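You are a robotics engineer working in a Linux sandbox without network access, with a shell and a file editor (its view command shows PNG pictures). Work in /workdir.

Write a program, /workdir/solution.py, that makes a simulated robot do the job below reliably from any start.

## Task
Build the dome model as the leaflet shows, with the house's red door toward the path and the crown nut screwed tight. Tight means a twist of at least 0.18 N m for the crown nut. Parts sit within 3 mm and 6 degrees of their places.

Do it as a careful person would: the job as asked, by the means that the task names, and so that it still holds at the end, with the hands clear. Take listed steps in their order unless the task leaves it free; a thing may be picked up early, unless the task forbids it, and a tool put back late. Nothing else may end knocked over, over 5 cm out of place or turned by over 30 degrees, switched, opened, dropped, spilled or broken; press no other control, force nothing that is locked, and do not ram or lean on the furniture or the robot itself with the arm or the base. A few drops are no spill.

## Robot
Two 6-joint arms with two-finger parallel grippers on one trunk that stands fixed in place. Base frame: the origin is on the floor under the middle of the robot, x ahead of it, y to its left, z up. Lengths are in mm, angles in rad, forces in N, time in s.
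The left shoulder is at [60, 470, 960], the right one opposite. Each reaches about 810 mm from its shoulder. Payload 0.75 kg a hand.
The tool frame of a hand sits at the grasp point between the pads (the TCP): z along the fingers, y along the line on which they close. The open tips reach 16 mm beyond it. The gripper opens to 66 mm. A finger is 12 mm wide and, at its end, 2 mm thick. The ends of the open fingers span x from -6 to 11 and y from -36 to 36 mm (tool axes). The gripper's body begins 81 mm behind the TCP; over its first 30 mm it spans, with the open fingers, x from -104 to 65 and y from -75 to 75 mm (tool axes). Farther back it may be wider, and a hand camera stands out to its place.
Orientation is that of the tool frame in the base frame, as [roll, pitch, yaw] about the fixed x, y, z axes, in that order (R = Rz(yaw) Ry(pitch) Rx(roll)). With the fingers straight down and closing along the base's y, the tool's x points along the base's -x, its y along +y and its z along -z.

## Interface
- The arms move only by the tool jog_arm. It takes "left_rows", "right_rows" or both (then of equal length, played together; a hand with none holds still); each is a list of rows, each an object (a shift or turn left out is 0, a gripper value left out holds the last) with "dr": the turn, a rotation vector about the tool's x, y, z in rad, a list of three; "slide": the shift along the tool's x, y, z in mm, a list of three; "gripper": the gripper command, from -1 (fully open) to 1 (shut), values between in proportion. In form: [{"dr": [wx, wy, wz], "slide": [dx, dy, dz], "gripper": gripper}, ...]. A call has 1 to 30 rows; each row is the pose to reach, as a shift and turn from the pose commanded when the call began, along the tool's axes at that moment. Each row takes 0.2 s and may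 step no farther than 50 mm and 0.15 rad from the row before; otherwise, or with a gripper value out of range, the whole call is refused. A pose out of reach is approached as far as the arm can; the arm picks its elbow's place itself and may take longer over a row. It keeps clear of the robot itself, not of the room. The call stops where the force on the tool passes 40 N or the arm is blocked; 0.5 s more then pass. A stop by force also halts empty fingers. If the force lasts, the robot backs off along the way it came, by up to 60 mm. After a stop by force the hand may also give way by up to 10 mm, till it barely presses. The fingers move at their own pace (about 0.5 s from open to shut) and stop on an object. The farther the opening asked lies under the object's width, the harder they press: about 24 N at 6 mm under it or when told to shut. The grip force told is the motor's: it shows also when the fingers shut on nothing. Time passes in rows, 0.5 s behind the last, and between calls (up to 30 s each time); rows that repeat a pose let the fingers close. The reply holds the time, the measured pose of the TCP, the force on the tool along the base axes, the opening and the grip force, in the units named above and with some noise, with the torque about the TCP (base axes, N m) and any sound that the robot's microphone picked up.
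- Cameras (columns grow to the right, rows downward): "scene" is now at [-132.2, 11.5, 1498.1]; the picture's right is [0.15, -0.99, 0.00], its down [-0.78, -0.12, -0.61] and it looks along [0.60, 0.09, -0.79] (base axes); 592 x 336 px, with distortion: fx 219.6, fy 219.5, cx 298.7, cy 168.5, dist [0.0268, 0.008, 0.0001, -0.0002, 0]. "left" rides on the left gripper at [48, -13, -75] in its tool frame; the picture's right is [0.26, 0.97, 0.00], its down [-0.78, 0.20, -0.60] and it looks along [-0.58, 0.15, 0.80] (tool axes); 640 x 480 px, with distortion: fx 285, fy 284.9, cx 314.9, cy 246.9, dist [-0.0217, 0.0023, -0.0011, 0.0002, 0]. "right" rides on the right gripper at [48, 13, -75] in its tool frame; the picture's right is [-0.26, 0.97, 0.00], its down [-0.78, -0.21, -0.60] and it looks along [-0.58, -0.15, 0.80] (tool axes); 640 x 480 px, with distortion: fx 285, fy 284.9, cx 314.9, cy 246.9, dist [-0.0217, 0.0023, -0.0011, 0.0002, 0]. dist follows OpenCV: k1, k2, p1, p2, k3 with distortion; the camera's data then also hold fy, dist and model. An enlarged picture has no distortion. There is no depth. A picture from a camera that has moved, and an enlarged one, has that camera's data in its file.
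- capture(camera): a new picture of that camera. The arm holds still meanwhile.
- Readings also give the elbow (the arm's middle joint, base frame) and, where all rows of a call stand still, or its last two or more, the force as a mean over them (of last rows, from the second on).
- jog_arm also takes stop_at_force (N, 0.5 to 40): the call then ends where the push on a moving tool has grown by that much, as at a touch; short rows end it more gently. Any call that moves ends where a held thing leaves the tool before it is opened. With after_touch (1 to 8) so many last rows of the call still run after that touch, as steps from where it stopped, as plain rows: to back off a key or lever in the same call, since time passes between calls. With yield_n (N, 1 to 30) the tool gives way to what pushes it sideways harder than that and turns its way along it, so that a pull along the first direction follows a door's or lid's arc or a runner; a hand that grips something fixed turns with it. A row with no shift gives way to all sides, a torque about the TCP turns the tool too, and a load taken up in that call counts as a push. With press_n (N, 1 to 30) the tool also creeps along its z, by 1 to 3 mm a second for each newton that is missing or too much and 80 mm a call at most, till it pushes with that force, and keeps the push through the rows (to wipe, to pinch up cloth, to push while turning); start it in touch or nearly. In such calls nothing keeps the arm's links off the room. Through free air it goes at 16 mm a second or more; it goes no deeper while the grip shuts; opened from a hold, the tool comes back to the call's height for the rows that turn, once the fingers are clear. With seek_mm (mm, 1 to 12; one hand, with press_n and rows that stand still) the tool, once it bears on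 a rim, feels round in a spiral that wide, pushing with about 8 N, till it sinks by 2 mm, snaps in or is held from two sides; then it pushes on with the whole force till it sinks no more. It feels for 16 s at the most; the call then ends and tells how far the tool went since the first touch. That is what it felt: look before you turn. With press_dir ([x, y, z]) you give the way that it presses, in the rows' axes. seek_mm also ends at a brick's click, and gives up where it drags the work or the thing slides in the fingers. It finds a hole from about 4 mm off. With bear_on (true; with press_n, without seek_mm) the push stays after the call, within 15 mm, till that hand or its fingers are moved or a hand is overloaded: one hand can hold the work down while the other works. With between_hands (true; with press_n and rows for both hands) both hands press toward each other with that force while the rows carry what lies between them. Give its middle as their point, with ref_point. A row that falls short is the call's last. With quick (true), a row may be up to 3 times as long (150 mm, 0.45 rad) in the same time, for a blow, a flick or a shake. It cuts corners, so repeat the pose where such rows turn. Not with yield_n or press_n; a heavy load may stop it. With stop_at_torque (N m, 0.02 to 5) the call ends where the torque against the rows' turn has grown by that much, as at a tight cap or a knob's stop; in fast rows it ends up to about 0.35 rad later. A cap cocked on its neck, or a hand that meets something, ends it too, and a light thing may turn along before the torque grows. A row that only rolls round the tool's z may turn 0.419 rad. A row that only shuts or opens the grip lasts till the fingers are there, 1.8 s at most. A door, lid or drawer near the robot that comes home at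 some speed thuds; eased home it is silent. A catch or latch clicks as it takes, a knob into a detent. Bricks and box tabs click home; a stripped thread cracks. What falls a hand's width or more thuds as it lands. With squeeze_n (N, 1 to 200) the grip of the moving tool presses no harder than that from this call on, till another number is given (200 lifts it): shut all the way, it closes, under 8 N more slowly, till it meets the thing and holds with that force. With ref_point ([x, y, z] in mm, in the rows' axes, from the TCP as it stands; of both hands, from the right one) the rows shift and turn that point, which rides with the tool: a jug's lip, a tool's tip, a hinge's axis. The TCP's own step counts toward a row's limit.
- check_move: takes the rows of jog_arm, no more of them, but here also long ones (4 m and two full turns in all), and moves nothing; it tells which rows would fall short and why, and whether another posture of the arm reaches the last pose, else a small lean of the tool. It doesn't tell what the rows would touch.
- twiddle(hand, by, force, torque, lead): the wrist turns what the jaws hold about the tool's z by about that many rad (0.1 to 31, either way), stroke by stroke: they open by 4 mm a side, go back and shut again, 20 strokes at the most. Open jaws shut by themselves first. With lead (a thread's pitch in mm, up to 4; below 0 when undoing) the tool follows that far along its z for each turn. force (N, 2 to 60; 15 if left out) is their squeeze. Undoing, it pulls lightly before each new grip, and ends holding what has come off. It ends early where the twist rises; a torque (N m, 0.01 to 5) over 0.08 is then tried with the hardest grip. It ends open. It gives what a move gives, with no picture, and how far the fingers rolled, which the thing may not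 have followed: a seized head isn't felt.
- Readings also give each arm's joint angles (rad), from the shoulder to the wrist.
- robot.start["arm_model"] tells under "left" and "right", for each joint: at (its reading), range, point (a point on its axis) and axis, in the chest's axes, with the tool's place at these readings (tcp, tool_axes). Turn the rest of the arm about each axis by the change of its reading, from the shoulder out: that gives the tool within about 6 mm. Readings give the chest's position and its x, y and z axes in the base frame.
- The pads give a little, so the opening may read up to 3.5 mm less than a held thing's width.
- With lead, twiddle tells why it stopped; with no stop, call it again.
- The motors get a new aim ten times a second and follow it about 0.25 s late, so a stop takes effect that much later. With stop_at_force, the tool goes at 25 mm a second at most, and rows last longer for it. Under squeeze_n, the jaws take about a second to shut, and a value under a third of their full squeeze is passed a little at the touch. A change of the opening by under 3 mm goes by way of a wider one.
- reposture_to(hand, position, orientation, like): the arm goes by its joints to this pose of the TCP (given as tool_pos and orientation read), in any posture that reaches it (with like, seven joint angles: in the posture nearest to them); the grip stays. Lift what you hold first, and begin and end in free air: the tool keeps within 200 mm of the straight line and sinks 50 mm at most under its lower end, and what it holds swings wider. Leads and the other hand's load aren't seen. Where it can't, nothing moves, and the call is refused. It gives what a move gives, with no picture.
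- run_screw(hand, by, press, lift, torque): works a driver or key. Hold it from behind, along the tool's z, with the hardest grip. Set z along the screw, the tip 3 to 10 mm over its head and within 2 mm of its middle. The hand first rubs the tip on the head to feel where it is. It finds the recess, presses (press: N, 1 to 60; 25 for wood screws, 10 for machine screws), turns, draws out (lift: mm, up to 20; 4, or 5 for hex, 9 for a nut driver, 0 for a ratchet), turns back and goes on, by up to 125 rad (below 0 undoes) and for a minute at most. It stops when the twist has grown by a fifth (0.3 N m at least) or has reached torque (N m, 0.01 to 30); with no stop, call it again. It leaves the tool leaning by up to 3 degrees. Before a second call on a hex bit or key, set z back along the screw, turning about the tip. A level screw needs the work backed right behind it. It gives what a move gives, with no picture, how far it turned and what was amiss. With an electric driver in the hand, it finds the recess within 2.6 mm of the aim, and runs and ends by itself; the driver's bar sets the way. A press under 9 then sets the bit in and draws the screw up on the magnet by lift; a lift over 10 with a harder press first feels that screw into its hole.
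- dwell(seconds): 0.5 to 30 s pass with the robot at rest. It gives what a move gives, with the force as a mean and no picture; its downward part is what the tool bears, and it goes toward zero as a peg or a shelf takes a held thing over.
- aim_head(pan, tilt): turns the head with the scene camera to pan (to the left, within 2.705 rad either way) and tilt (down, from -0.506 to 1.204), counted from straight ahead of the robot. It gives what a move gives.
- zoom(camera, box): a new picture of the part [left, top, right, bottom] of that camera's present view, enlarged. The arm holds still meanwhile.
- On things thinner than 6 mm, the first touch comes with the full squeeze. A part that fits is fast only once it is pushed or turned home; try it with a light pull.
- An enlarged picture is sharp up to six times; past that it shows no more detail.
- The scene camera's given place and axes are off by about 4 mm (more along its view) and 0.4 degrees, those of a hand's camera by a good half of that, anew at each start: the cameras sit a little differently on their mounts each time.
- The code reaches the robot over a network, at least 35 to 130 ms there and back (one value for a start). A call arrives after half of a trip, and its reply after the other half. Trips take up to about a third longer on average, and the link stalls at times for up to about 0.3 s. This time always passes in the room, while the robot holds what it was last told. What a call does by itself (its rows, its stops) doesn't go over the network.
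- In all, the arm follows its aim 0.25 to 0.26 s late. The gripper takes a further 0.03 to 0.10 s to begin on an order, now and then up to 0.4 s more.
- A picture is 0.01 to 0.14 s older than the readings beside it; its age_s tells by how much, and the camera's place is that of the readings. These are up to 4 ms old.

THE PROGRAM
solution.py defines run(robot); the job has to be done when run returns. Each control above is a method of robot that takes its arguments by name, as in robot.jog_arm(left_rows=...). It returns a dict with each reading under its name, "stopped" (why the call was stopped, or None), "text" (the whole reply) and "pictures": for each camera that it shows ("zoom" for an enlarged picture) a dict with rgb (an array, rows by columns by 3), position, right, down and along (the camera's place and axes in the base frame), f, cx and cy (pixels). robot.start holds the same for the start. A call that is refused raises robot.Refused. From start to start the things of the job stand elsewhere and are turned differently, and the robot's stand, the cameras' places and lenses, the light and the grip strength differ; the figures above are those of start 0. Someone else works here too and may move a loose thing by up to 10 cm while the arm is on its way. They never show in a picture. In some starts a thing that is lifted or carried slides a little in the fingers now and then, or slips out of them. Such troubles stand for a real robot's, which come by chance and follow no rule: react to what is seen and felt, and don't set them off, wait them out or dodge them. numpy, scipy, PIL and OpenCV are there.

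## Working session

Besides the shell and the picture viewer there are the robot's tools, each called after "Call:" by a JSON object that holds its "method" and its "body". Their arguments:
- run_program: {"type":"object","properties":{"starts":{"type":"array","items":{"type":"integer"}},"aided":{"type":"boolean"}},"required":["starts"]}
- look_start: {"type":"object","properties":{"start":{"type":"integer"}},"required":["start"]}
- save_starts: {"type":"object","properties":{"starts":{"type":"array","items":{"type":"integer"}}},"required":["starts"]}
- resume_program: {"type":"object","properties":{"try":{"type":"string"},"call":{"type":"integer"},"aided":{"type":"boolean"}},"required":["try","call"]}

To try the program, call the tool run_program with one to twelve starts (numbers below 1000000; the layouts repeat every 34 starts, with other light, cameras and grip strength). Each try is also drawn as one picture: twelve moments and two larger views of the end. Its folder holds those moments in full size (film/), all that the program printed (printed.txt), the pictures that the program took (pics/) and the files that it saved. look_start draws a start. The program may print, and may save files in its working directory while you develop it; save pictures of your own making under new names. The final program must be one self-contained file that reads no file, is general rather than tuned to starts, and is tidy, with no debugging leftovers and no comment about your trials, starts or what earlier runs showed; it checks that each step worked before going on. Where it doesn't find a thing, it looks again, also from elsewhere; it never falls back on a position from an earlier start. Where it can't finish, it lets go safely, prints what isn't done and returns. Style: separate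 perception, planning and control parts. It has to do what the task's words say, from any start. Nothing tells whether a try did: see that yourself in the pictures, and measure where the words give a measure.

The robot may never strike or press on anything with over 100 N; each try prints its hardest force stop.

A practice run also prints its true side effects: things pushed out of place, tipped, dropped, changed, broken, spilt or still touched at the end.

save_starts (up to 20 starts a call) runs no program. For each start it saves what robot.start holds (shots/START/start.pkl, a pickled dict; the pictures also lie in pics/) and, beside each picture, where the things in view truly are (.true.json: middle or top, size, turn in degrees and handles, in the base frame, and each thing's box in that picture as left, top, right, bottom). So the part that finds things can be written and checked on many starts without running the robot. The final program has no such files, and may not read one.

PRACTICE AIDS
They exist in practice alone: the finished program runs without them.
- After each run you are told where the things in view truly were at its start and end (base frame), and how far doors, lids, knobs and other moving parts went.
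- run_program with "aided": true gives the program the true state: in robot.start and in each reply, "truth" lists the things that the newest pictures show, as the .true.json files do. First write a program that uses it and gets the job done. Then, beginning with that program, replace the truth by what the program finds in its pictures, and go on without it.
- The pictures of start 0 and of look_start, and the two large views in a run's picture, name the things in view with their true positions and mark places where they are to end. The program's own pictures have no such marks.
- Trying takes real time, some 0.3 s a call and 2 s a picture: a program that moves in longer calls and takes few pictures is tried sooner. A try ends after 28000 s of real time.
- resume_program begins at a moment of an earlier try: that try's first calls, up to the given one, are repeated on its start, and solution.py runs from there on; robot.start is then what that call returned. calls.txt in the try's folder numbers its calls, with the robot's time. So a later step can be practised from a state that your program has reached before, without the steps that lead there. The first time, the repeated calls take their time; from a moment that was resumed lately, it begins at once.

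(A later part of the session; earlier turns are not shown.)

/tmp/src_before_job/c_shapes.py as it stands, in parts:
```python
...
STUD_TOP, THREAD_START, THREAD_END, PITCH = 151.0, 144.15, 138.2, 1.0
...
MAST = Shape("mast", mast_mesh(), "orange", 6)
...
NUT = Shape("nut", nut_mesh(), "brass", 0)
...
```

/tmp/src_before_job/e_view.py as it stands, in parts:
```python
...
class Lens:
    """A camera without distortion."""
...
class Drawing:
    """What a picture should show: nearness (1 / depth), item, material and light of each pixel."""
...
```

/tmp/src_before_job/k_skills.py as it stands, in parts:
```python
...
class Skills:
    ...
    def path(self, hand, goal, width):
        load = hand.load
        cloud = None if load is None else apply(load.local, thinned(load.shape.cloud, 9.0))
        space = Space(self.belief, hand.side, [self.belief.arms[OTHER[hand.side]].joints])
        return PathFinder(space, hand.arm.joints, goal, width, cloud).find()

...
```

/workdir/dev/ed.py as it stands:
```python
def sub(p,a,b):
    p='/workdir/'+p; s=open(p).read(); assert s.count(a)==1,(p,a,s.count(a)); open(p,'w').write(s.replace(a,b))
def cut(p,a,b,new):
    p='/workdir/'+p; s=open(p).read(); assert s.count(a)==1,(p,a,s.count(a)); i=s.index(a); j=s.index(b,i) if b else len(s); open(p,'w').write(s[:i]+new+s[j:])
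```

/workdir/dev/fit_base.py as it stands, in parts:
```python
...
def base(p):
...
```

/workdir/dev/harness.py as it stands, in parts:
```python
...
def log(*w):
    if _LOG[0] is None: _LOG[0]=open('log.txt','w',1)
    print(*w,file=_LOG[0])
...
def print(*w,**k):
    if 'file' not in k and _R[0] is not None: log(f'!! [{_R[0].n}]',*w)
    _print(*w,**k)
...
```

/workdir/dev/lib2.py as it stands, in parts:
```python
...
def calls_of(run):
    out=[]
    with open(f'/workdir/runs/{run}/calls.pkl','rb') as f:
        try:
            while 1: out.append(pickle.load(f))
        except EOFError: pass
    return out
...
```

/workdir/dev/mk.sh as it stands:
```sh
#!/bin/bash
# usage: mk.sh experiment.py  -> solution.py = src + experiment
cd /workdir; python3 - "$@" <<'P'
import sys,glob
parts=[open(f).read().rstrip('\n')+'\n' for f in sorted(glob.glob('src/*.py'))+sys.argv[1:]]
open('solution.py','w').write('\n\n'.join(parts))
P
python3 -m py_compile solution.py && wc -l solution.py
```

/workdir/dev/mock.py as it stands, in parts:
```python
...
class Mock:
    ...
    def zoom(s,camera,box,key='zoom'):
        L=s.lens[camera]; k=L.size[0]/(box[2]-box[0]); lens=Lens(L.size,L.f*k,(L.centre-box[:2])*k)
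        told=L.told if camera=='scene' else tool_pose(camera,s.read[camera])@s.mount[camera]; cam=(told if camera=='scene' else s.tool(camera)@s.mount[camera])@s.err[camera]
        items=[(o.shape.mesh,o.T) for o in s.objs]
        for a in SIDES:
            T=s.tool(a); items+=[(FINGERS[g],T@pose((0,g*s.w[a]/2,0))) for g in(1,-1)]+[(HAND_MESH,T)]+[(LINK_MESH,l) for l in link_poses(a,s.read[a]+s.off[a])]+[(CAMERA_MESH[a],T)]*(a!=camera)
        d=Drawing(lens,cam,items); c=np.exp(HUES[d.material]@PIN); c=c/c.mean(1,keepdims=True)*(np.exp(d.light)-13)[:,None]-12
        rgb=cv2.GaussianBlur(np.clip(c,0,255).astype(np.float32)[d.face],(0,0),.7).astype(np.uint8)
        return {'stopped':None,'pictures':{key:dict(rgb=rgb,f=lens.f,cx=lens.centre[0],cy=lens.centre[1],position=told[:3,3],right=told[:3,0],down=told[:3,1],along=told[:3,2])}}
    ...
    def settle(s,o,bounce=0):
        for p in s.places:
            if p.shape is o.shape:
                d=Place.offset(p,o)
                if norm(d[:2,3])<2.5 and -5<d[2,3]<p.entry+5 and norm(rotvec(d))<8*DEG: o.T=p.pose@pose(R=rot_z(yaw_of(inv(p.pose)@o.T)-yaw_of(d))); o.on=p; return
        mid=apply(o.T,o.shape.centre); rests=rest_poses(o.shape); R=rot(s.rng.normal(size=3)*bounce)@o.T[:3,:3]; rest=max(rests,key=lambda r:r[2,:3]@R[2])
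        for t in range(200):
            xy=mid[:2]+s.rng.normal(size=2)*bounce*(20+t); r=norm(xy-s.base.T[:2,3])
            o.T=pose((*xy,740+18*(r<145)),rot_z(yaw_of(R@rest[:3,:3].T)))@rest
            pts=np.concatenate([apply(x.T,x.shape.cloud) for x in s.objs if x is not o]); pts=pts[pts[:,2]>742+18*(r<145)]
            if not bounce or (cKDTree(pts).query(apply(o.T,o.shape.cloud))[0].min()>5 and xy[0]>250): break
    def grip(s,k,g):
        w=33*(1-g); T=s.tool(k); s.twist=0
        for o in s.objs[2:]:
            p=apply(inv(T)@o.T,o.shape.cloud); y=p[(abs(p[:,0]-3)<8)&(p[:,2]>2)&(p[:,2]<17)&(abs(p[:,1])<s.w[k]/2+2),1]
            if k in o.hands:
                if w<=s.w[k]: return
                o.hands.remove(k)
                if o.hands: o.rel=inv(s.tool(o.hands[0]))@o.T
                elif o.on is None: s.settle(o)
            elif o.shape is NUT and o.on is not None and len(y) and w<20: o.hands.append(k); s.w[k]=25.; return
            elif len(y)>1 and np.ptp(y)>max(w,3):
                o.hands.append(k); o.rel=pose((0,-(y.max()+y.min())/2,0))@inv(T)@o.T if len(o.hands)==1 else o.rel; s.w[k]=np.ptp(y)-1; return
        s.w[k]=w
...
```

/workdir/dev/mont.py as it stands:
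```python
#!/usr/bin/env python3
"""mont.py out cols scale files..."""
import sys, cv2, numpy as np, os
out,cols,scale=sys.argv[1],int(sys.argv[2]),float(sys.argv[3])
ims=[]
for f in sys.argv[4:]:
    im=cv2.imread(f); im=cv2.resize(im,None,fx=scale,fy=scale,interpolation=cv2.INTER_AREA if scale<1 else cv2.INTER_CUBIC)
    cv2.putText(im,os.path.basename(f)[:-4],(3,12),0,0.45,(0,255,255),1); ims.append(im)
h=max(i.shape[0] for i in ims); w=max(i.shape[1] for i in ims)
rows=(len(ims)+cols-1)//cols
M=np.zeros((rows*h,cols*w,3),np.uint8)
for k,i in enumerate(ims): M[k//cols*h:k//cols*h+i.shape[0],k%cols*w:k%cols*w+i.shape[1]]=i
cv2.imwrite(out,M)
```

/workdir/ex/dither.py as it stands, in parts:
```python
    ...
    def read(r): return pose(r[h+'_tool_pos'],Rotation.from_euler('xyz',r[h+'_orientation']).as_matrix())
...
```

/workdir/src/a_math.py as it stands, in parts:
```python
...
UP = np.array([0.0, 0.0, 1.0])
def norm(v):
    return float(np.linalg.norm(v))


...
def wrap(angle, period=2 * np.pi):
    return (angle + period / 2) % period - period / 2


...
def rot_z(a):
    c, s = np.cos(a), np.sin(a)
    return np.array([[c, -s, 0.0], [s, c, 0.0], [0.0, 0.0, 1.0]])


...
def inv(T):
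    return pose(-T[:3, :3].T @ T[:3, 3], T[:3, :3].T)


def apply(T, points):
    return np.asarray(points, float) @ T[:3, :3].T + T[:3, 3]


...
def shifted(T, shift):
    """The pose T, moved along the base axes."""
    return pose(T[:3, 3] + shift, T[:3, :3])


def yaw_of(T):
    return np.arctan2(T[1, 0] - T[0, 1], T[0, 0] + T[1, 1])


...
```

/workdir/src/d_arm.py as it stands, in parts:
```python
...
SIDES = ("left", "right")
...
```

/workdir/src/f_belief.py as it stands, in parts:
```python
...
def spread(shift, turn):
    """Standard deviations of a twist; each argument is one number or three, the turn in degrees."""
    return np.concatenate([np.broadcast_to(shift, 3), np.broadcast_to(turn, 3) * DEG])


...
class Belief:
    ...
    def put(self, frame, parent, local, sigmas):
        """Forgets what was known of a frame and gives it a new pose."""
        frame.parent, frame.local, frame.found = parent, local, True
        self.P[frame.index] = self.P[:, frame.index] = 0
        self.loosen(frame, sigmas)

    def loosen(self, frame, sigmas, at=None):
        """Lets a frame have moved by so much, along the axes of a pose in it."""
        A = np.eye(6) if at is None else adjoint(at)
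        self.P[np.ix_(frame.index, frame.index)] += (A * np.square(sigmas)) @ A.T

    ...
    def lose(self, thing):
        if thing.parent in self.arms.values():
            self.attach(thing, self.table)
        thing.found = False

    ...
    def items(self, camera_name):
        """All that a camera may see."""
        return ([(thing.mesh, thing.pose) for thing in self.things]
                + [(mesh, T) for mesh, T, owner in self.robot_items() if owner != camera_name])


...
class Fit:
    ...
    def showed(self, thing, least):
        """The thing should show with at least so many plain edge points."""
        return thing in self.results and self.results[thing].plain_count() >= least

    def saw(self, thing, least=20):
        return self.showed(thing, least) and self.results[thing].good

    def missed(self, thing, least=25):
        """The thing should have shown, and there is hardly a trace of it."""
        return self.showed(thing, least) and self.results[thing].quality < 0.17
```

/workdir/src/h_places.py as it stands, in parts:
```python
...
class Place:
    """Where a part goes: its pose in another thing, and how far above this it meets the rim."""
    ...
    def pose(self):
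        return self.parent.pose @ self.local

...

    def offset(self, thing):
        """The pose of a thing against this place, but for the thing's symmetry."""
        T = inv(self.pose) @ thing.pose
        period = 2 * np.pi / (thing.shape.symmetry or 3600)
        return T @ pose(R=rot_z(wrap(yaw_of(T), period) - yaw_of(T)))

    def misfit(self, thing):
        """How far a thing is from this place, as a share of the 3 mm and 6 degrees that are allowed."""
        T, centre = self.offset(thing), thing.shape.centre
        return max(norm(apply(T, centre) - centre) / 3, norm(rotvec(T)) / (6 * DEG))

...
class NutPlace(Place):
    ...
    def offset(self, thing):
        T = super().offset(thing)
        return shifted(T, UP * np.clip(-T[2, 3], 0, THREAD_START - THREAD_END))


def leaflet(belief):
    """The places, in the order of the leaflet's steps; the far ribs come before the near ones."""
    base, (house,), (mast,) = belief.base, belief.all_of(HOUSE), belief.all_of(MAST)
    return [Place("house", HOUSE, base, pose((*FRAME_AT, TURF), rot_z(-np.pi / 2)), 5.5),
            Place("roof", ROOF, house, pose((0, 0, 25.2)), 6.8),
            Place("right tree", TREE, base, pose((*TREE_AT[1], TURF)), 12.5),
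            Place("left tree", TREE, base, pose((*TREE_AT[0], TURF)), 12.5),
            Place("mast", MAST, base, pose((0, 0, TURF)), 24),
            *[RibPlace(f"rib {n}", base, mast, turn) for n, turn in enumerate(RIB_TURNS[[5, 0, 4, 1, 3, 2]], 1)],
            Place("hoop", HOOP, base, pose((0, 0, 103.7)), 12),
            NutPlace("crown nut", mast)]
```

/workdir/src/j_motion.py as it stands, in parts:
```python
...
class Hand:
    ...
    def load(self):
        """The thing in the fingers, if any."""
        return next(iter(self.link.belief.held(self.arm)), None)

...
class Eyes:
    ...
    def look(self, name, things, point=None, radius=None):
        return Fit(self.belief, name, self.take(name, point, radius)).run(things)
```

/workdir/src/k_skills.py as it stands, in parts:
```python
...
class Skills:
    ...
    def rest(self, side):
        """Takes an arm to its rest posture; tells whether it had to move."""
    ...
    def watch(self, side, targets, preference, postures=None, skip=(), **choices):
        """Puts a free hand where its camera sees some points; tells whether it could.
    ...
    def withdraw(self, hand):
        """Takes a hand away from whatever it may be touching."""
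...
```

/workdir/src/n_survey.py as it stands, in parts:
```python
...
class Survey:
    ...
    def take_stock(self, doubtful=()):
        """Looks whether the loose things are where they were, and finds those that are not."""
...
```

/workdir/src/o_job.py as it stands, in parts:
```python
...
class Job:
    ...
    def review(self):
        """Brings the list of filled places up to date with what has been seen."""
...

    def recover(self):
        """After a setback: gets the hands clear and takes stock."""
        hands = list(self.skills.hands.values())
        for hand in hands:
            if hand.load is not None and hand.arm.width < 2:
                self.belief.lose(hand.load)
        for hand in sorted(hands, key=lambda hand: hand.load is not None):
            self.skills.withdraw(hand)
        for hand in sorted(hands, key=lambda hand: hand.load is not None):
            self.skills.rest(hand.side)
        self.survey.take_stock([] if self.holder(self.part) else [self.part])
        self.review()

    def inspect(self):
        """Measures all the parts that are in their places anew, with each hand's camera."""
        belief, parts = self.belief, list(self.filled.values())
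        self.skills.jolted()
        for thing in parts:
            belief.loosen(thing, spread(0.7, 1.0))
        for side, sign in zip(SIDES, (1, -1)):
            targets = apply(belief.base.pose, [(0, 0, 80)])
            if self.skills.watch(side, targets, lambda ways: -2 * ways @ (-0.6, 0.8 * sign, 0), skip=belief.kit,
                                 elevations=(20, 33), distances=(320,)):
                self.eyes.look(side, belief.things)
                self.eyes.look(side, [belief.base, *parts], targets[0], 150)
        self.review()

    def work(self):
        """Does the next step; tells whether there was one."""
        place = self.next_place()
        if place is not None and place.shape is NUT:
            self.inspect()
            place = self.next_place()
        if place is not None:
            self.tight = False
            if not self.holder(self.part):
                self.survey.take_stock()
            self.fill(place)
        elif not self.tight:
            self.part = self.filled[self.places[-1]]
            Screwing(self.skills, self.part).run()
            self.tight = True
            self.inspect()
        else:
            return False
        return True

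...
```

```bash
cd /tmp/mock_3; grep -A46 -m1 "swing" log.txt | cut -c1-170
```

```text
   swing left -45.0 710.0 645.0 right
== checkpoint 544 recover
   [549] look scene: base:0.78/225 rack:0.79/222 hoop:0.82/146 rib:0.66/40 rib:0.81/35 house:0.59/33 rib:0.65/29 mast:0.42/27 rib:0.60/22 roof:0.46/17 rib:0.70/15 tree:0.
   [550] look scene: base:0.77/228 hoop:0.83/142 house:0.52/34 rib:0.79/33 rib:0.80/31 mast:0.55/24 rib:0.56/24 rib:0.67/23 roof:0.50/16 tree:0.77/12 rib:0.71/12 rib:0.75
   [551] look scene: nut:0.81/22
== checkpoint 551 crown nut
   [553] look left: base:0.81/274 rack:0.81/159 hoop:0.83/127 rib:0.83/70 rib:0.81/67 rib:0.80/51 rib:0.72/46 mast:0.65/34 house:0.83/22 nut:0.75/21 roof:0.70/15 tree:0.7
   [554] look left: base:0.79/276 hoop:0.85/220 rib:0.83/120 rib:0.81/105 rib:0.76/83 rib:0.80/77 mast:0.78/53 house:0.79/32 roof:0.86/24 tree:0.84/18
   [556] look right: base:0.83/275 hoop:0.82/128 rib:0.80/66 rack:0.74/65 rib:0.82/62 rib:0.73/51 rib:0.80/48 mast:0.67/23 house:0.78/23 roof:0.68/16 nut:0.40/15 tree:0.7
   [557] look right: base:0.81/276 hoop:0.84/218 rib:0.81/107 rib:0.82/102 rib:0.82/85 rib:0.78/83 mast:0.65/44 house:0.78/33 roof:0.87/21 tree:0.81/18 rib:0.80/18
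   inspect house 0.89 roof 0.73 right tree 0.23 left tree 0.26 mast 1.11 rib 1 0.61 rib 2 0.55 rib 3 0.52 rib 4 0.31 rib 5 0.21 rib 6 0.23 hoop 0.13
   [558] look scene: base:0.78/224 rack:0.79/196 hoop:0.80/152 rib:0.73/39 rib:0.83/37 house:0.51/32 mast:0.67/27 rib:0.62/27 rib:0.63/25 roof:0.43/17 rib:0.68/14 tree:0.
   [559] look scene: base:0.79/226 hoop:0.81/143 rib:0.78/35 rib:0.84/31 house:0.53/30 mast:0.71/29 rib:0.63/27 rib:0.63/24 roof:0.43/17 tree:0.62/14 rib:0.70/13 rib:0.68
[559] step nut pick 0.21 right [ 0.   0.  12.5] 25.8 1.2s
   [563] look right: base:0.79/240 rack:0.84/163 hoop:0.82/149 rib:0.81/66 roof:0.53/63 rib:0.81/60 mast:0.78/26 nut:0.71/26 rib:0.72/20 rib:0.83/17
   [566] look right: nut:0.82/48
== checkpoint 568 recover
   [574] look scene: base:0.79/222 rack:0.81/220 hoop:0.81/147 rib:0.72/38 rib:0.81/37 house:0.53/32 mast:0.67/27 rib:0.64/27 rib:0.71/23 roof:0.43/17 rib:0.78/16 rib:0.7
   [575] look scene: base:0.79/224 hoop:0.81/142 rib:0.79/33 house:0.50/31 rib:0.83/31 mast:0.70/29 rib:0.64/26 rib:0.63/24 roof:0.46/16 rib:0.65/14 tree:0.65/13 rib:0.68
   [576] look scene: nut:0.80/21
== checkpoint 576 screw
   [579] look right: hoop:0.83/154 base:0.77/152 rib:0.80/71 rib:0.78/64 rib:0.82/61 mast:0.73/51 rib:0.72/44 rack:0.73/33 roof:0.81/26 nut:0.77/18 rib:0.85/17 house:0.83
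   [580] look left: hoop:0.83/182 nut:0.86/43 rib:0.83/40 rib:0.79/39 rib:0.73/27 mast:0.86/10
   [582] look left: hoop:0.85/160 rib:0.85/71 nut:0.85/54 rib:0.85/52 base:0.84/31 rib:0.78/29 mast:0.78/20 rib:0.85/6 rib:0.83/4
   [583] look right: hoop:0.81/198 rib:0.80/100 base:0.81/97 mast:0.75/74 rib:0.82/68 rib:0.76/67 rib:0.83/50 rib:0.86/37 rib:0.84/29 nut:0.86/26
   nut True 143.73 mast [-1.58  3.03 17.74  0.28 -0.22] base [ 2.89  6.2  -0.09]
   swing left -45.0 715.0 640.0 right
== checkpoint 585 recover
   [590] look scene: rack:0.80/229 base:0.78/226 hoop:0.81/149 rib:0.72/39 rib:0.80/37 house:0.54/31 rib:0.68/29 mast:0.48/27 rib:0.63/26 roof:0.46/18 rib:0.77/15 rib:0.7
   [591] look scene: base:0.78/226 hoop:0.82/142 rib:0.74/37 rib:0.78/31 house:0.52/30 rib:0.60/27 mast:0.59/26 rib:0.57/24 roof:0.44/16 tree:0.57/15 rib:0.75/13 rib:0.71
   [592] look scene: nut:0.80/21
== checkpoint 592 screw
   [595] look right: base:0.78/155 hoop:0.84/150 rib:0.78/64 rib:0.80/63 rib:0.80/58 mast:0.54/47 rib:0.74/41 rack:0.76/33 roof:0.82/22 nut:0.69/19 rib:0.83/19 house:0.83
   [596] look left: hoop:0.84/180 nut:0.85/40 rib:0.78/40 rib:0.85/39 rib:0.79/30 mast:0.53/12
   [598] look left: hoop:0.84/159 rib:0.87/69 nut:0.83/56 rib:0.85/49 base:0.79/33 rib:0.83/29 mast:0.66/19 rib:0.64/6 rib:0.71/6
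   [599] look right: hoop:0.81/199 rib:0.80/105 base:0.79/94 mast:0.54/76 rib:0.82/70 rib:0.80/65 rib:0.81/47 rib:0.84/37 nut:0.72/31 rib:0.81/29
   nut True 144.19 mast [-2.01  3.61 17.67 -0.05 -0.35] base [ 2.81  6.36 -0.1 ]
   swing left -45.0 715.0 640.0 right
   [601] stroke 75 to 640 twist -0.00 w 25.0 0 [-1.47  1.35 -6.93]
   [602] look right: hoop:0.82/199 rib:0.79/104 base:0.81/90 mast:0.59/73 rib:0.81/71 rib:0.75/66 rib:0.84/45 rib:0.81/38 rib:0.86/28 nut:0.75/27
   nut True 143.68 mast [-2.01  3.43 18.01  0.32 -0.31] base [ 2.84  6.35 -0.06]
   [604] stroke 75 to 640 twist -0.00 w 25.0 0 [-1.51  1.29 -7.02]
   [605] look right: hoop:0.81/201 rib:0.78/106 base:0.82/91 mast:0.65/71 rib:0.81/71 rib:0.74/68 rib:0.83/46 rib:0.82/39 rib:0.84/30 nut:0.70/26
   nut True 143.5 mast [-2.01  3.41 17.92  0.21 -0.45] base [ 2.84  6.28 -0.08]
== checkpoint 607 recover
   [612] look scene: rack:0.81/224 base:0.78/222 hoop:0.81/149 rib:0.74/39 rib:0.76/38 house:0.52/33 mast:0.57/28 rib:0.62/27 rib:0.65/27 roof:0.46/18 rib:0.74/15 rib:0.7
   [613] look scene: base:0.77/227 hoop:0.81/142 rib:0.72/35 rib:0.81/33 house:0.50/31 rib:0.60/27 mast:0.62/26 rib:0.56/25 roof:0.43/16 tree:0.61/14 rib:0.72/14 nut:0.58
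```

```bash
cd /tmp/mock_3; grep -E "inspect|placed" log.txt | cut -c1-190 | head -18; cd /workdir/dev; cat > /tmp/drift.py <<'P'
import sys; sys.path.insert(0,'/workdir/dev')
from lib2 import *
f=open(sys.argv[1]+'/looks.pkl','rb'); last=None
while 1:
    try: n,name,cam,things,arms=pickle.load(f)
    except EOFError: break
    d={s:T for s,T,q in things}
    if sys.argv[2] in d:
        p=(inv(d['base'])@d[sys.argv[2]])[:3,3]
        if last is not None and 0.35<norm(p-last)<8: print(n,name,p.round(1),end='; ')
        last=p
P
python3 /tmp/drift.py /tmp/mock_3 house; echo; python3 /tmp/drift.py /tmp/mock_3 mast
```

```text
   placed house [ 0.04 -0.16  0.01 -0.11 -0.06  0.03] misfit 0.04
   placed roof [ 0.03  0.04 -0.04  0.48  0.01 -0.11] misfit 0.08
   placed right tree [ 0.05  0.05 -0.12  0.08 -0.06  0.02] misfit 0.04
   placed left tree [-0.02 -0.05 -0.08 -0.17  0.04  0.05] misfit 0.03
   placed mast [ 0.02  0.39 -0.33  0.15 -0.    0.01] misfit 0.13
   placed rib 1 [-0.12  0.01 -0.05 -0.06 -0.16  0.09] misfit 0.12
   placed rib 2 [-0.16 -0.03  0.19  0.17 -0.18 -0.98] misfit 0.24
   placed rib 3 [-0.19 -0.14 -0.19  0.07 -0.12 -0.  ] misfit 0.17
   placed rib 4 [-0.18 -0.06 -0.26  0.04 -0.01 -0.16] misfit 0.11
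   placed rib 5 [-0.25 -0.22 -0.24 -0.06  0.07  0.19] misfit 0.13
   placed rib 6 [-0.2   0.17 -0.31  0.24 -0.06 -0.36] misfit 0.16
   placed hoop [-0.18  0.06 -0.12 -0.07  0.04  0.05] misfit 0.07
   inspect house 0.64 roof 0.50 right tree 0.22 left tree 0.17 mast 0.10 rib 1 0.54 rib 2 0.47 rib 3 0.29 rib 4 0.27 rib 5 0.20 rib 6 0.18 hoop 0.11
   placed crown nut [ 0.02  0.    0.    0.05 -0.05 -0.01] misfit 0.01
   inspect house 0.89 roof 0.73 right tree 0.23 left tree 0.26 mast 1.11 rib 1 0.61 rib 2 0.55 rib 3 0.52 rib 4 0.31 rib 5 0.21 rib 6 0.23 hoop 0.13
36 scene [ -85.  -492.5    1. ]; 38 right [ -83.7 -491.5    0.5]; 41 right [ -84.2 -491.9   -0.5]; 49 left [-58.1  -1.7  60.2]; 61 right [-62.1  -0.4  18.2]; 62 left [-62.2  -0.   18. ]; 500 left [-62.2   0.4  17.3]; 504 right [-62.1   0.1  16.1]; 553 left [-62.2   0.1  15.7]; 554 left [-62.    0.4  15.5]; 557 right [-62.   -0.1  15.3]; 
36 scene [ 66.5 518.6  -2.3]; 49 left [ 65.9 519.1  -1. ]; 63 scene [ 65.1 519.   -0.3]; 94 right [ 65.2 519.3  -0.2]; 99 scene [ 64.7 519.2  -0.2]; 103 left [ 65.7 519.4  -0.3]; 147 right [ 66.1 519.3  -0. ]; 148 left [ 65.5 519.3  -0. ]; 180 right [ 66.1 519.5   0.2]; 185 left [ 66.4 519.8   0.1]; 208 left [ 0.   0.3 18. ]; 500 left [ 0.2  0.  18.2]; 504 right [ 0.3 -0.6 17.9]; 505 right [ 0.2 -0.2 17.7]; 553 left [-0.4  0.3 18. ]; 554 left [-0.7  0.6 18.1]; 556 right [-0.9  1.  17.9]; 557 right [-1.4  1.9 17.8]; 599 right [-2.   3.6 17.7]; 602 right [-2.   3.4 18. ]; 612 scene [-2.   3.6 17.5]; 619 scene [-2.1  5.1 17.2]; 
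```

```bash
cd /workdir; cat > /tmp/edit7.py <<'P'
import sys; sys.path.insert(0,'/workdir/dev')
from ed import *
sub('dev/mock.py','for o in s.objs[2:]:','for o in sorted(s.objs[2:],key=lambda o:o.shape is not NUT):')
sub('dev/mock.py','d=Drawing(lens,cam,items);','d=Drawing(Lens(lens.size*2,lens.f*2,lens.centre*2+.5),cam,items);')
sub('dev/mock.py','rgb=cv2.GaussianBlur(np.clip(c,0,255).astype(np.float32)[d.face],(0,0),.7).astype(np.uint8)','rgb=cv2.GaussianBlur(cv2.resize(np.clip(c,0,255).astype(np.uint8)[d.face],tuple(lens.size),interpolation=cv2.INTER_AREA),(0,0),.6)')
cut('src/o_job.py','    def recover(self):','    def work(self):','''    def recover(self):
        """After a setback: gets the hands clear and takes stock."""
        skills, part = self.skills, self.part
        for hand in skills.hands.values():
            if hand.load is not None and hand.arm.width < 2:
                self.belief.lose(hand.load)
        hands = sorted(skills.hands.values(), key=lambda hand: hand.load is not None)
        for hand in hands:
            skills.withdraw(hand)
        for hand in hands:
            skills.rest(hand.side)
        waiting = part is not None and part.known and part.parent in (self.belief.table, self.belief.rack)
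        self.survey.take_stock([part] * waiting)
        self.review()
        if not waiting:
            self.inspect()

    def inspect(self):
        """Measures all parts on the model anew."""
        for place, thing in self.filled.items():
            seat = thing.local @ inv(place.offset(thing))
            self.belief.put(thing, place.parent, seat, spread(0, (0, 0, 2 * (thing.shape is MAST))))
        self.survey.inspect([thing for thing in self.belief.things if self.belief.base in thing.carriers])
        self.review()

''')
s=open('/workdir/src/n_survey.py').read()
s+='''
    def inspect(self, parts):
        """Measures the parts on the base from two sides; one that should show and does not is lost."""
        belief, skills, names = self.belief, self.skills, []
        middle = apply(belief.base.pose, 80 * UP)
        for side, sign in zip(SIDES, (1, -1)):
            if parts and skills.hands[side].load is None and skills.watch(
                    side, middle[None], lambda ways: -2 * ways @ (-0.6, 0.8 * sign, 0), skip=belief.kit,
                    elevations=(20, 33), distances=(320,)):
                self.eyes.look(side, belief.things)
                names.append(side)
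        for scale in (1, 3):
            for thing in parts:
                belief.loosen(thing, scale * spread(0.8, 1.2))
            fits = [self.eyes.look(name, [belief.base, *parts], middle, 150) for name in (names + ["scene"])[:2] if parts]
            parts = [thing for thing in parts if not any(fit.saw(thing, 10) for fit in fits)
                     and any(fit.showed(thing, 20) for fit in fits)]
        for thing in parts:
            if all(fit.missed(thing, 20) for fit in fits if fit.showed(thing, 20)):
                belief.lose(thing)
'''
open('/workdir/src/n_survey.py','w').write(s)
P
python3 /tmp/edit7.py; cd dev; (timeout 570 python3 mock.py 3 > /tmp/m3.txt 2>&1 &) ; timeout 560 python3 mock.py 16 2>&1 | tail -20; sleep 15; tail /tmp/m3.txt; grep inspect /tmp/mock_3/log.txt /tmp/mock_16/log.txt| cut -c1-200;  grep -v look /tmp/mock_3/log.txt | tail -12 | cut -c1-200
```

```text
16 seated 13 turned 38 hits {} 205s
Setback: the right fingers did not close on the nut as planned
3 seated 13 turned 38 hits {} 201s
/tmp/mock_3/log.txt:   inspect house 0.03 roof 0.03 right tree 0.06 left tree 0.06 mast 0.02 rib 1 0.27 rib 2 0.14 rib 3 0.14 rib 4 0.19 rib 5 0.07 rib 6 0.07 hoop 0.02
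/tmp/mock_3/log.txt:   inspect house 0.04 roof 0.03 right tree 0.09 left tree 0.08 mast 0.03 rib 1 0.22 rib 2 0.17 rib 3 0.11 rib 4 0.10 rib 5 0.09 rib 6 0.06 hoop 0.02
/tmp/mock_3/log.txt:   inspect house 0.05 roof 0.05 right tree 0.10 left tree 0.12 mast 0.05 rib 1 0.20 rib 2 0.02 rib 3 0.10 rib 4 0.19 rib 5 0.11 rib 6 0.11 hoop 0.05 crown nut 0.08
/tmp/mock_16/log.txt:   inspect house 0.03 roof 0.08 right tree 0.08 left tree 0.09 mast 0.04 rib 1 0.17 rib 2 0.17 rib 3 0.07 rib 4 0.17 rib 5 0.07 rib 6 0.08 hoop 0.02
/tmp/mock_16/log.txt:   inspect house 0.06 roof 0.11 right tree 0.12 left tree 0.08 mast 0.04 rib 1 0.25 rib 2 0.12 rib 3 0.09 rib 4 0.21 rib 5 0.08 rib 6 0.09 hoop 0.03 crown nut 0.10
   [685] stroke 8 to 670 twist -0.00 w 25.0 0 [-2.3   1.66 -7.93]
   [686] stroke 8 to 662 twist -0.00 w 25.0 0 [-2.29  1.41 -7.63]
   [687] stroke 8 to 654 twist -0.00 w 25.0 0 [-2.11  1.29 -7.33]
   [688] stroke 8 to 646 twist -0.00 w 25.0 0 [-1.84  1.27 -7.09]
   nut True 138.03 mast [ 0.04 -0.05 17.93  0.17 -0.02] base [ 1.03  5.1  -0.04]
   [691] stroke 8 to 702 twist 0.41 w 25.0 0 [-1.44  1.98 -7.11]
   nut True 137.96 mast [ 0.04 -0.04 18.01  0.23 -0.  ] base [ 1.03  5.08 -0.  ]
   [694] stroke 8 to 702 twist 0.41 w 25.0 0 [-1.44  1.98 -7.11]
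   nut True 137.93 mast [ 0.04 -0.04 18.01  0.21 -0.  ] base [ 1.02  5.09 -0.02]
   inspect house 0.05 roof 0.05 right tree 0.10 left tree 0.12 mast 0.05 rib 1 0.20 rib 2 0.02 rib 3 0.10 rib 4 0.19 rib 5 0.11 rib 6 0.11 hoop 0.05 crown nut 0.08
== checkpoint 704 screw
!! [707] 3 seated 13 turned 38 hits {} 201s
```

```bash
cd /workdir; cat > /tmp/edit8.py <<'P'
import sys; sys.path.insert(0,'/workdir/dev')
from ed import *
cut('src/h_places.py','''    def offset(self, thing):
        """The pose''','    def misfit','''    def seat(self, thing):
        """The nearest of the poses in which a thing sits here, in the parent's frame."""
        turn = yaw_of(inv(self.pose) @ thing.pose)
        return self.local @ pose(R=rot_z(turn - wrap(turn, 2 * np.pi / (thing.shape.symmetry or 3600))))

    def offset(self, thing):
        return inv(self.parent.pose @ self.seat(thing)) @ thing.pose

''')
cut('src/h_places.py','''    def offset(self, thing):
        T = super()''','\n\ndef leaflet','''    def seat(self, thing):
        height = (inv(self.pose) @ thing.pose)[2, 3]
        return shifted(super().seat(thing), UP * np.clip(height, THREAD_END - THREAD_START, 0))
''')
sub('src/o_job.py','''            seat = thing.local @ inv(place.offset(thing))
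            self.belief.put(thing, place.parent, seat, spread(0, (0, 0, 2 * (thing.shape is MAST))))
''','''            self.belief.put(thing, place.parent, place.seat(thing), spread(0, (0, 0, 3 * (thing.shape is MAST))))
''')
sub('dev/mock.py','d=Place.offset(p,o)','d=p.offset(o)')
P
python3 /tmp/edit8.py; dev/mk.sh dev/harness.py
```

```text
3070 solution.py
```

Call:
{"method": "run_program", "body": {"starts": [0,1,2,4]}}

```text
start 0: the program ran to its end; ended at 1559 s after 855 calls; force stops 0; side effects: none; picture: runs/030_start0/film.png
truly, at the start (base frame, mm): plywood rib middle [645.0, 400.0, 818.0], turned 180.0 degrees; plywood rib middle [645.0, 363.0, 818.0], turned 180.0 degrees; plywood rib middle [645.0, 326.0, 818.0], turned 180.0 degrees; plywood rib middle [645.0, 289.0, 818.0], turned 180.0 degrees; plywood rib middle [645.0, 252.0, 818.0], turned 180.0 degrees; plywood rib middle [645.0, 215.0, 818.0], turned 180.0 degrees; model tree middle [502.0, 181.0, 770.0], turned -121.0 degrees; model tree middle [603.0, 513.0, 770.0], turned 85.0 degrees; dome mast middle [469.0, 480.0, 816.0], turned 108.0 degrees; model house middle [403.0, -230.0, 756.0], turned -11.0 degrees; house roof middle [550.0, -217.0, 753.0], turned -73.0 degrees; pink hoop middle [595.0, -395.0, 746.0], turned -1.0 degrees; crown nut middle [412.0, -369.0, 748.0], turned 69.0 degrees; round turf base middle [570.0, 0.0, 761.0], turned -90.0 degrees
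truly, at the end (base frame, mm): plywood rib middle [512.0, 36.0, 827.0], turned 149.0 degrees; plywood rib middle [510.0, -31.0, 827.0], turned -150.0 degrees; plywood rib middle [571.0, 68.0, 827.0], turned 90.0 degrees; plywood rib middle [567.0, -67.0, 827.0], turned -91.0 degrees; plywood rib middle [628.0, 33.0, 827.0], turned 29.0 degrees; plywood rib middle [627.0, -35.0, 827.0], turned -30.0 degrees; model tree middle [601.0, -56.0, 788.0], turned 176.0 degrees; model tree middle [603.0, 56.0, 788.0], turned 83.0 degrees; dome mast middle [569.0, 1.0, 834.0], turned 25.0 degrees; model house middle [507.0, 2.0, 774.0], turned -91.0 degrees; house roof middle [508.0, 2.0, 796.0], turned -91.0 degrees; pink hoop middle [570.0, 1.0, 850.0], turned -49.0 degrees; crown nut middle [569.0, 1.0, 904.0], turned -168.0 degrees
Setback: the right arm stopped: stopped in row 5 (right hand): the held thing left the tool; the commanded pose is now the measured one
Setback: the fingers came off the nut
Setback: the fingers came off the nut
The model is built and the crown nut is tight.

start 1: the program ran to its end; ended at 995 s after 566 calls; force stops 0; side effects: dm roof is still touched; picture: runs/030_start1/film.png
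truly, at the start (base frame, mm): plywood rib middle [645.0, 400.0, 818.0], turned -180.0 degrees; plywood rib middle [645.0, 363.0, 818.0], turned -180.0 degrees; plywood rib middle [645.0, 326.0, 818.0], turned -180.0 degrees; plywood rib middle [645.0, 289.0, 818.0], turned -180.0 degrees; plywood rib middle [645.0, 252.0, 818.0], turned -180.0 degrees; plywood rib middle [645.0, 215.0, 818.0], turned -180.0 degrees; model tree middle [391.0, 259.0, 770.0], turned -31.0 degrees; model tree middle [535.0, 518.0, 770.0], turned 168.0 degrees; dome mast middle [517.0, 233.0, 816.0], turned -49.0 degrees; model house middle [495.0, -509.0, 756.0], turned 96.0 degrees; house roof middle [406.0, -518.0, 753.0], turned 58.0 degrees; pink hoop middle [602.0, -295.0, 746.0], turned -7.0 degrees; crown nut middle [409.0, -329.0, 748.0], turned 42.0 degrees; round turf base middle [570.0, 0.0, 761.0], turned -90.0 degrees
truly, at the end (base frame, mm): plywood rib middle [645.0, 400.0, 818.0], turned -180.0 degrees; plywood rib middle [645.0, 363.0, 818.0], turned -180.0 degrees; plywood rib middle [645.0, 326.0, 818.0], turned -180.0 degrees; plywood rib middle [645.0, 289.0, 818.0], turned -180.0 degrees; plywood rib middle [645.0, 252.0, 818.0], turned -180.0 degrees; plywood rib middle [645.0, 215.0, 818.0], turned -180.0 degrees; model tree middle [391.0, 259.0, 770.0], turned -31.0 degrees; model tree middle [535.0, 518.0, 770.0], turned 168.0 degrees; dome mast middle [517.0, 233.0, 816.0], turned -49.0 degrees; model house middle [509.0, 0.0, 774.0], turned 90.0 degrees; house roof middle [304.0, -554.0, 1083.0], turned 71.0 degrees; pink hoop middle [602.0, -295.0, 746.0], turned -7.0 degrees; crown nut middle [409.0, -329.0, 748.0], turned 42.0 degrees
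Setback: the right hand lost sight of the house
Setback: the roof does not go in
Setback: the roof does not go in
Setback: the roof does not go in
Setback: the roof does not go in
Setback: the roof does not go in
Setback: the roof does not go in
Setback: the roof does not go in
Setback: the roof does not go in
Not done: roof, right tree, left tree, mast, rib 1, rib 2, rib 3, rib 4, rib 5, rib 6, hoop, crown nut, tightening the nut

start 2: the program ran to its end; ended at 1170 s after 696 calls; force stops 0; side effects: none; picture: runs/030_start2/film.png
truly, at the start (base frame, mm): plywood rib middle [545.0, 500.0, 818.0], turned -180.0 degrees; plywood rib middle [545.0, 463.0, 818.0], turned -180.0 degrees; plywood rib middle [545.0, 426.0, 818.0], turned -180.0 degrees; plywood rib middle [545.0, 389.0, 818.0], turned -180.0 degrees; plywood rib middle [545.0, 352.0, 818.0], turned -180.0 degrees; plywood rib middle [545.0, 315.0, 818.0], turned -180.0 degrees; model tree middle [283.0, 246.0, 770.0], turned 31.0 degrees; model tree middle [429.0, 395.0, 770.0], turned -177.0 degrees; dome mast middle [319.0, 463.0, 816.0], turned 158.0 degrees; model house middle [295.0, -238.0, 756.0], turned -138.0 degrees; house roof middle [363.0, -99.0, 753.0], turned 18.0 degrees; pink hoop middle [530.0, -322.0, 746.0], turned 123.0 degrees; crown nut middle [310.0, -322.0, 748.0], turned 171.0 degrees; round turf base middle [470.0, 100.0, 761.0], turned -90.0 degrees
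truly, at the end (base frame, mm): plywood rib middle [412.0, 134.0, 827.0], turned 150.0 degrees; plywood rib middle [411.0, 67.0, 827.0], turned -150.0 degrees; plywood rib middle [471.0, 168.0, 827.0], turned 90.0 degrees; plywood rib middle [469.0, 32.0, 827.0], turned -90.0 degrees; plywood rib middle [529.0, 133.0, 827.0], turned 30.0 degrees; plywood rib middle [528.0, 65.0, 827.0], turned -30.0 degrees; model tree middle [503.0, 44.0, 788.0], turned 105.0 degrees; model tree middle [503.0, 156.0, 788.0], turned -162.0 degrees; dome mast middle [470.0, 100.0, 834.0], turned -93.0 degrees; model house middle [408.0, 100.0, 774.0], turned -90.0 degrees; house roof middle [409.0, 99.0, 796.0], turned 90.0 degrees; pink hoop middle [470.0, 101.0, 850.0], turned 167.0 degrees; crown nut middle [470.0, 100.0, 904.0], turned -54.0 degrees
Setback: the left hand lost sight of the roof
Setback: the right fingers did not close on the nut as planned
The model is built and the crown nut is tight.

start 4: the program ran to its end; ended at 3143 s after 1494 calls; force stops 0; side effects: none; picture: runs/030_start4/film.png
truly, at the start (base frame, mm): plywood rib middle [595.0, 400.0, 818.0], turned -180.0 degrees; plywood rib middle [595.0, 363.0, 818.0], turned -180.0 degrees; plywood rib middle [595.0, 326.0, 818.0], turned -180.0 degrees; plywood rib middle [595.0, 289.0, 818.0], turned -180.0 degrees; plywood rib middle [595.0, 252.0, 818.0], turned -180.0 degrees; plywood rib middle [595.0, 215.0, 818.0], turned -180.0 degrees; model tree middle [340.0, 159.0, 770.0], turned 7.0 degrees; model tree middle [339.0, 276.0, 770.0], turned -22.0 degrees; dome mast middle [477.0, 198.0, 816.0], turned -114.0 degrees; model house middle [334.0, -3.0, 756.0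], turned 93.0 degrees; house roof middle [397.0, -245.0, 753.0], turned 163.0 degrees; pink hoop middle [576.0, -272.0, 746.0], turned 91.0 degrees; crown nut middle [432.0, -486.0, 748.0], turned -178.0 degrees; round turf base middle [520.0, 0.0, 761.0], turned -90.0 degrees
truly, at the end (base frame, mm): plywood rib middle [462.0, 36.0, 827.0], turned 150.0 degrees; plywood rib middle [461.0, -31.0, 827.0], turned -150.0 degrees; plywood rib middle [520.0, 69.0, 827.0], turned 90.0 degrees; plywood rib middle [518.0, -66.0, 827.0], turned -90.0 degrees; plywood rib middle [578.0, 34.0, 827.0], turned 30.0 degrees; plywood rib middle [578.0, -33.0, 827.0], turned -30.0 degrees; model tree middle [552.0, -55.0, 788.0], turned 36.0 degrees; model tree middle [553.0, 57.0, 788.0], turned 37.0 degrees; dome mast middle [519.0, 2.0, 834.0], turned -154.0 degrees; model house middle [458.0, 2.0, 774.0], turned -90.0 degrees; house roof middle [458.0, 2.0, 796.0], turned -90.0 degrees; pink hoop middle [518.0, 0.0, 850.0], turned -175.0 degrees; crown nut middle [519.0, 2.0, 904.0], turned -62.0 degrees
Setback: the right hand does not see the nut where it was
Setback: the nut does not show on the stud
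Setback: the right arm stopped: stopped in row 5 (right hand): the held thing left the tool; the commanded pose is now the measured one
Setback: the fingers came off the nut
Setback: the nut does not show on the stud
Setback: the nut does not come tight
Setback: the right arm stopped: stopped in row 9 (right hand): the held thing left the tool; the commanded pose is now the measured one
Setback: the right arm stopped: stopped in row 8 (right hand): the held thing left the tool; the commanded pose is now the measured one
The model is built and the crown nut is tight.
```

```bash
cd /workdir
cd runs/030_start1; grep -v "look scene: base" log.txt | head -64 | cut -c1-165
```

```text
   [11] admit scene base True [0.76] [565.15  -1.26 764.53] [ 0. -0.  1.] 0
   [14] admit scene rack False [0.01]
   [15] admit scene rack True [0.29] [576.97 323.56 809.8 ] [ 0. -0.  1.] 0
   [16] admit scene tree True [0.67] [385.68 257.36 775.54] [0.01 0.   1.  ] 0
   [17] admit scene tree True [0.62] [529.92 516.31 775.56] [0.01 0.01 1.  ] 0
   [18] admit scene mast False [-0.14]
   [19] admit scene mast True [0.54] [511.97 230.85 820.5 ] [ 0.   -0.01  1.  ] 101
   [20] admit scene house False [-0.71]
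   [21] admit scene house False [-0.4]
   [22] admit scene house False [-0.47]
   [23] admit scene house False [-0.73]
   [24] admit scene roof False [0.15]
   [25] admit scene roof False [-0.7]
   [26] admit scene roof False [-0.62]
   [27] admit scene roof False [0.]
   [28] admit scene nut False [-0.71]
   [29] admit scene nut False [-0.18]
   [30] admit scene nut False [-0.37]
   [31] admit scene nut False [-0.27]
   [33] admit scene hoop True [0.59] [ 596.01 -296.97  751.26] [0. 0. 1.] 0
   [34] admit scene house True [0.82] [ 489.78 -511.45  760.15] [-0.01 -0.01  1.  ] 95
   [35] admit scene roof False [0.28]
   [36] admit scene roof False [0.26]
   [37] admit scene roof True [0.79] [ 399.12 -519.54  757.92] [-0. -0.  1.] 57
   [38] admit scene nut False [-0.75]
   [39] admit scene nut False [0.4]
   [40] admit scene nut True [0.72] [ 403.2  -330.84  752.39] [-0. -0.  1.] 0
   [42] look left: base:0.69/288 rack:0.67/238 rib:0.78/45 rib:0.84/44 rib:0.80/26 rib:0.83/25 rib:0.70/21 tree:0.79/16 rib:0.75/16
   [43] admit left mast True [0.61 0.61] [515.24 231.   819.43] [0. 0. 1.] 161
   [44] look scene: house:0.86/53
== checkpoint 44 house
[44] step house pick 0.67 right [ 0.  0. 24.] 34.0 0.3s
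   [46] look right: roof:0.67/68 house:0.86/56
   [49] look right: house:0.00/122
!! [49] Setback: the right hand lost sight of the house
== checkpoint 49 recover
   [56] look scene: house:0.00/53
   [57] look scene: house:0.00/53
   [58] admit scene house False [1.]
   [59] admit scene house False [1.]
   [61] admit scene house False [-0.71 -0.73 -0.7  -0.72 -0.71 -0.72]
   [62] admit scene house False [-0.38 -0.67 -0.44 -0.67 -0.38 -0.46]
   [63] admit scene house False [-0.47 -0.65 -0.47 -0.65 -0.47 -0.5 ]
   [64] admit scene house False [-0.51 -0.53 -0.55 -0.53 -0.51 -0.52]
   [66] admit scene house True [0.84 0.64 0.69 0.64 0.84 0.82] [ 551.2  -568.46  758.7 ] [ 0.01 -0.01 -1.  ] -173
   [68] look right: hoop:0.87/34
   [69] admit right house True [0.84 0.68 0.6  0.68 0.84 0.82 0.84] [ 560.88 -567.68  758.33] [ 0.02 -0.04 -1.  ] -139
   [70] look scene: house:0.83/50
== checkpoint 70 house
[72] step house pick 2.04 right [ 0.  0. 17.] 46.0 0.2s
   [74] look right: house:0.85/67 hoop:0.87/42
   [77] look right: house:0.84/115
   [80] grip 44.8 46.0 30.1 [-0.65 -1.75 -0.26 -0.02 -0.31  0.25]
   [82] look right: house:0.77/111
   in hand True [-0.2  -1.63  0.04  0.09  0.   -0.45] w 44.8
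[82] step house hand over 1.89 left [ 0.  0. 24.] 34.0 0.0s
   [84] look right: house:0.67/111
   in hand True [-0.04 -0.08 -0.07  0.1  -0.21 -0.07] w 44.8
   [87] look left: base:0.76/175 hoop:0.81/76 house:0.44/54 roof:0.71/14 nut:0.52/14
   [90] look left: house:0.60/91
   [92] grip 32.9 34.0 29.9 [ 2.51  1.08 -1.66 -0.02  0.23  0.22]
   [95] look left: house:0.38/113
   in hand True [-0.05 -0.52  0.24 -1.2   0.16 -1.12] w 32.9
[95] step house set in 0.23 0.0s
```

```bash
cd /workdir/dev; cat > /tmp/t.py <<'P'
import sys; sys.path.insert(0,'/workdir/dev')
from lib2 import *
for s in (0,1,2,4):
    c=calls_of(f'030_start{s}'); d={}
    for n,name,a,r,t in c: d.setdefault(name,[]).append(t)
    st=os.stat(f'/workdir/runs/030_start{s}/calls.pkl').st_mtime-min(os.stat(f).st_mtime for f in glob.glob(f'/workdir/runs/030_start{s}/ck_*'))
    print(s,'total %.0f'%st,{k:(len(v),round(float(np.sum(v)))) for k,v in d.items()})
P
python3 /tmp/t.py; cd ../runs/030_start1; ls pics | sed -n '1,3p;95,99p' | tr '\n' ' '; python3 ../../dev/mont.py /tmp/a.png 2 0.75 pics/066_zoom.png pics/069_zoom.png
```

```text
0 total 2889 {'dwell': (1, 1), 'capture': (3, 5), 'reposture_to': (3, 2), 'jog_arm': (535, 2331), 'aim_head': (1, 1), 'zoom': (312, 556)}
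1 total 1353 {'dwell': (1, 1), 'capture': (3, 5), 'reposture_to': (2, 2), 'jog_arm': (359, 1041), 'aim_head': (1, 1), 'zoom': (200, 338)}
2 total 1836 {'dwell': (1, 1), 'capture': (3, 5), 'reposture_to': (2, 2), 'jog_arm': (415, 1364), 'aim_head': (1, 1), 'zoom': (274, 467)}
4 total 6267 {'dwell': (1, 1), 'capture': (3, 6), 'reposture_to': (5, 4), 'jog_arm': (1102, 5520), 'aim_head': (1, 2), 'zoom': (382, 713)}
000_left.json 000_left.png 000_right.json 066_zoom.json 066_zoom.png 067_zoom.json 067_zoom.png 068_zoom.json 
```

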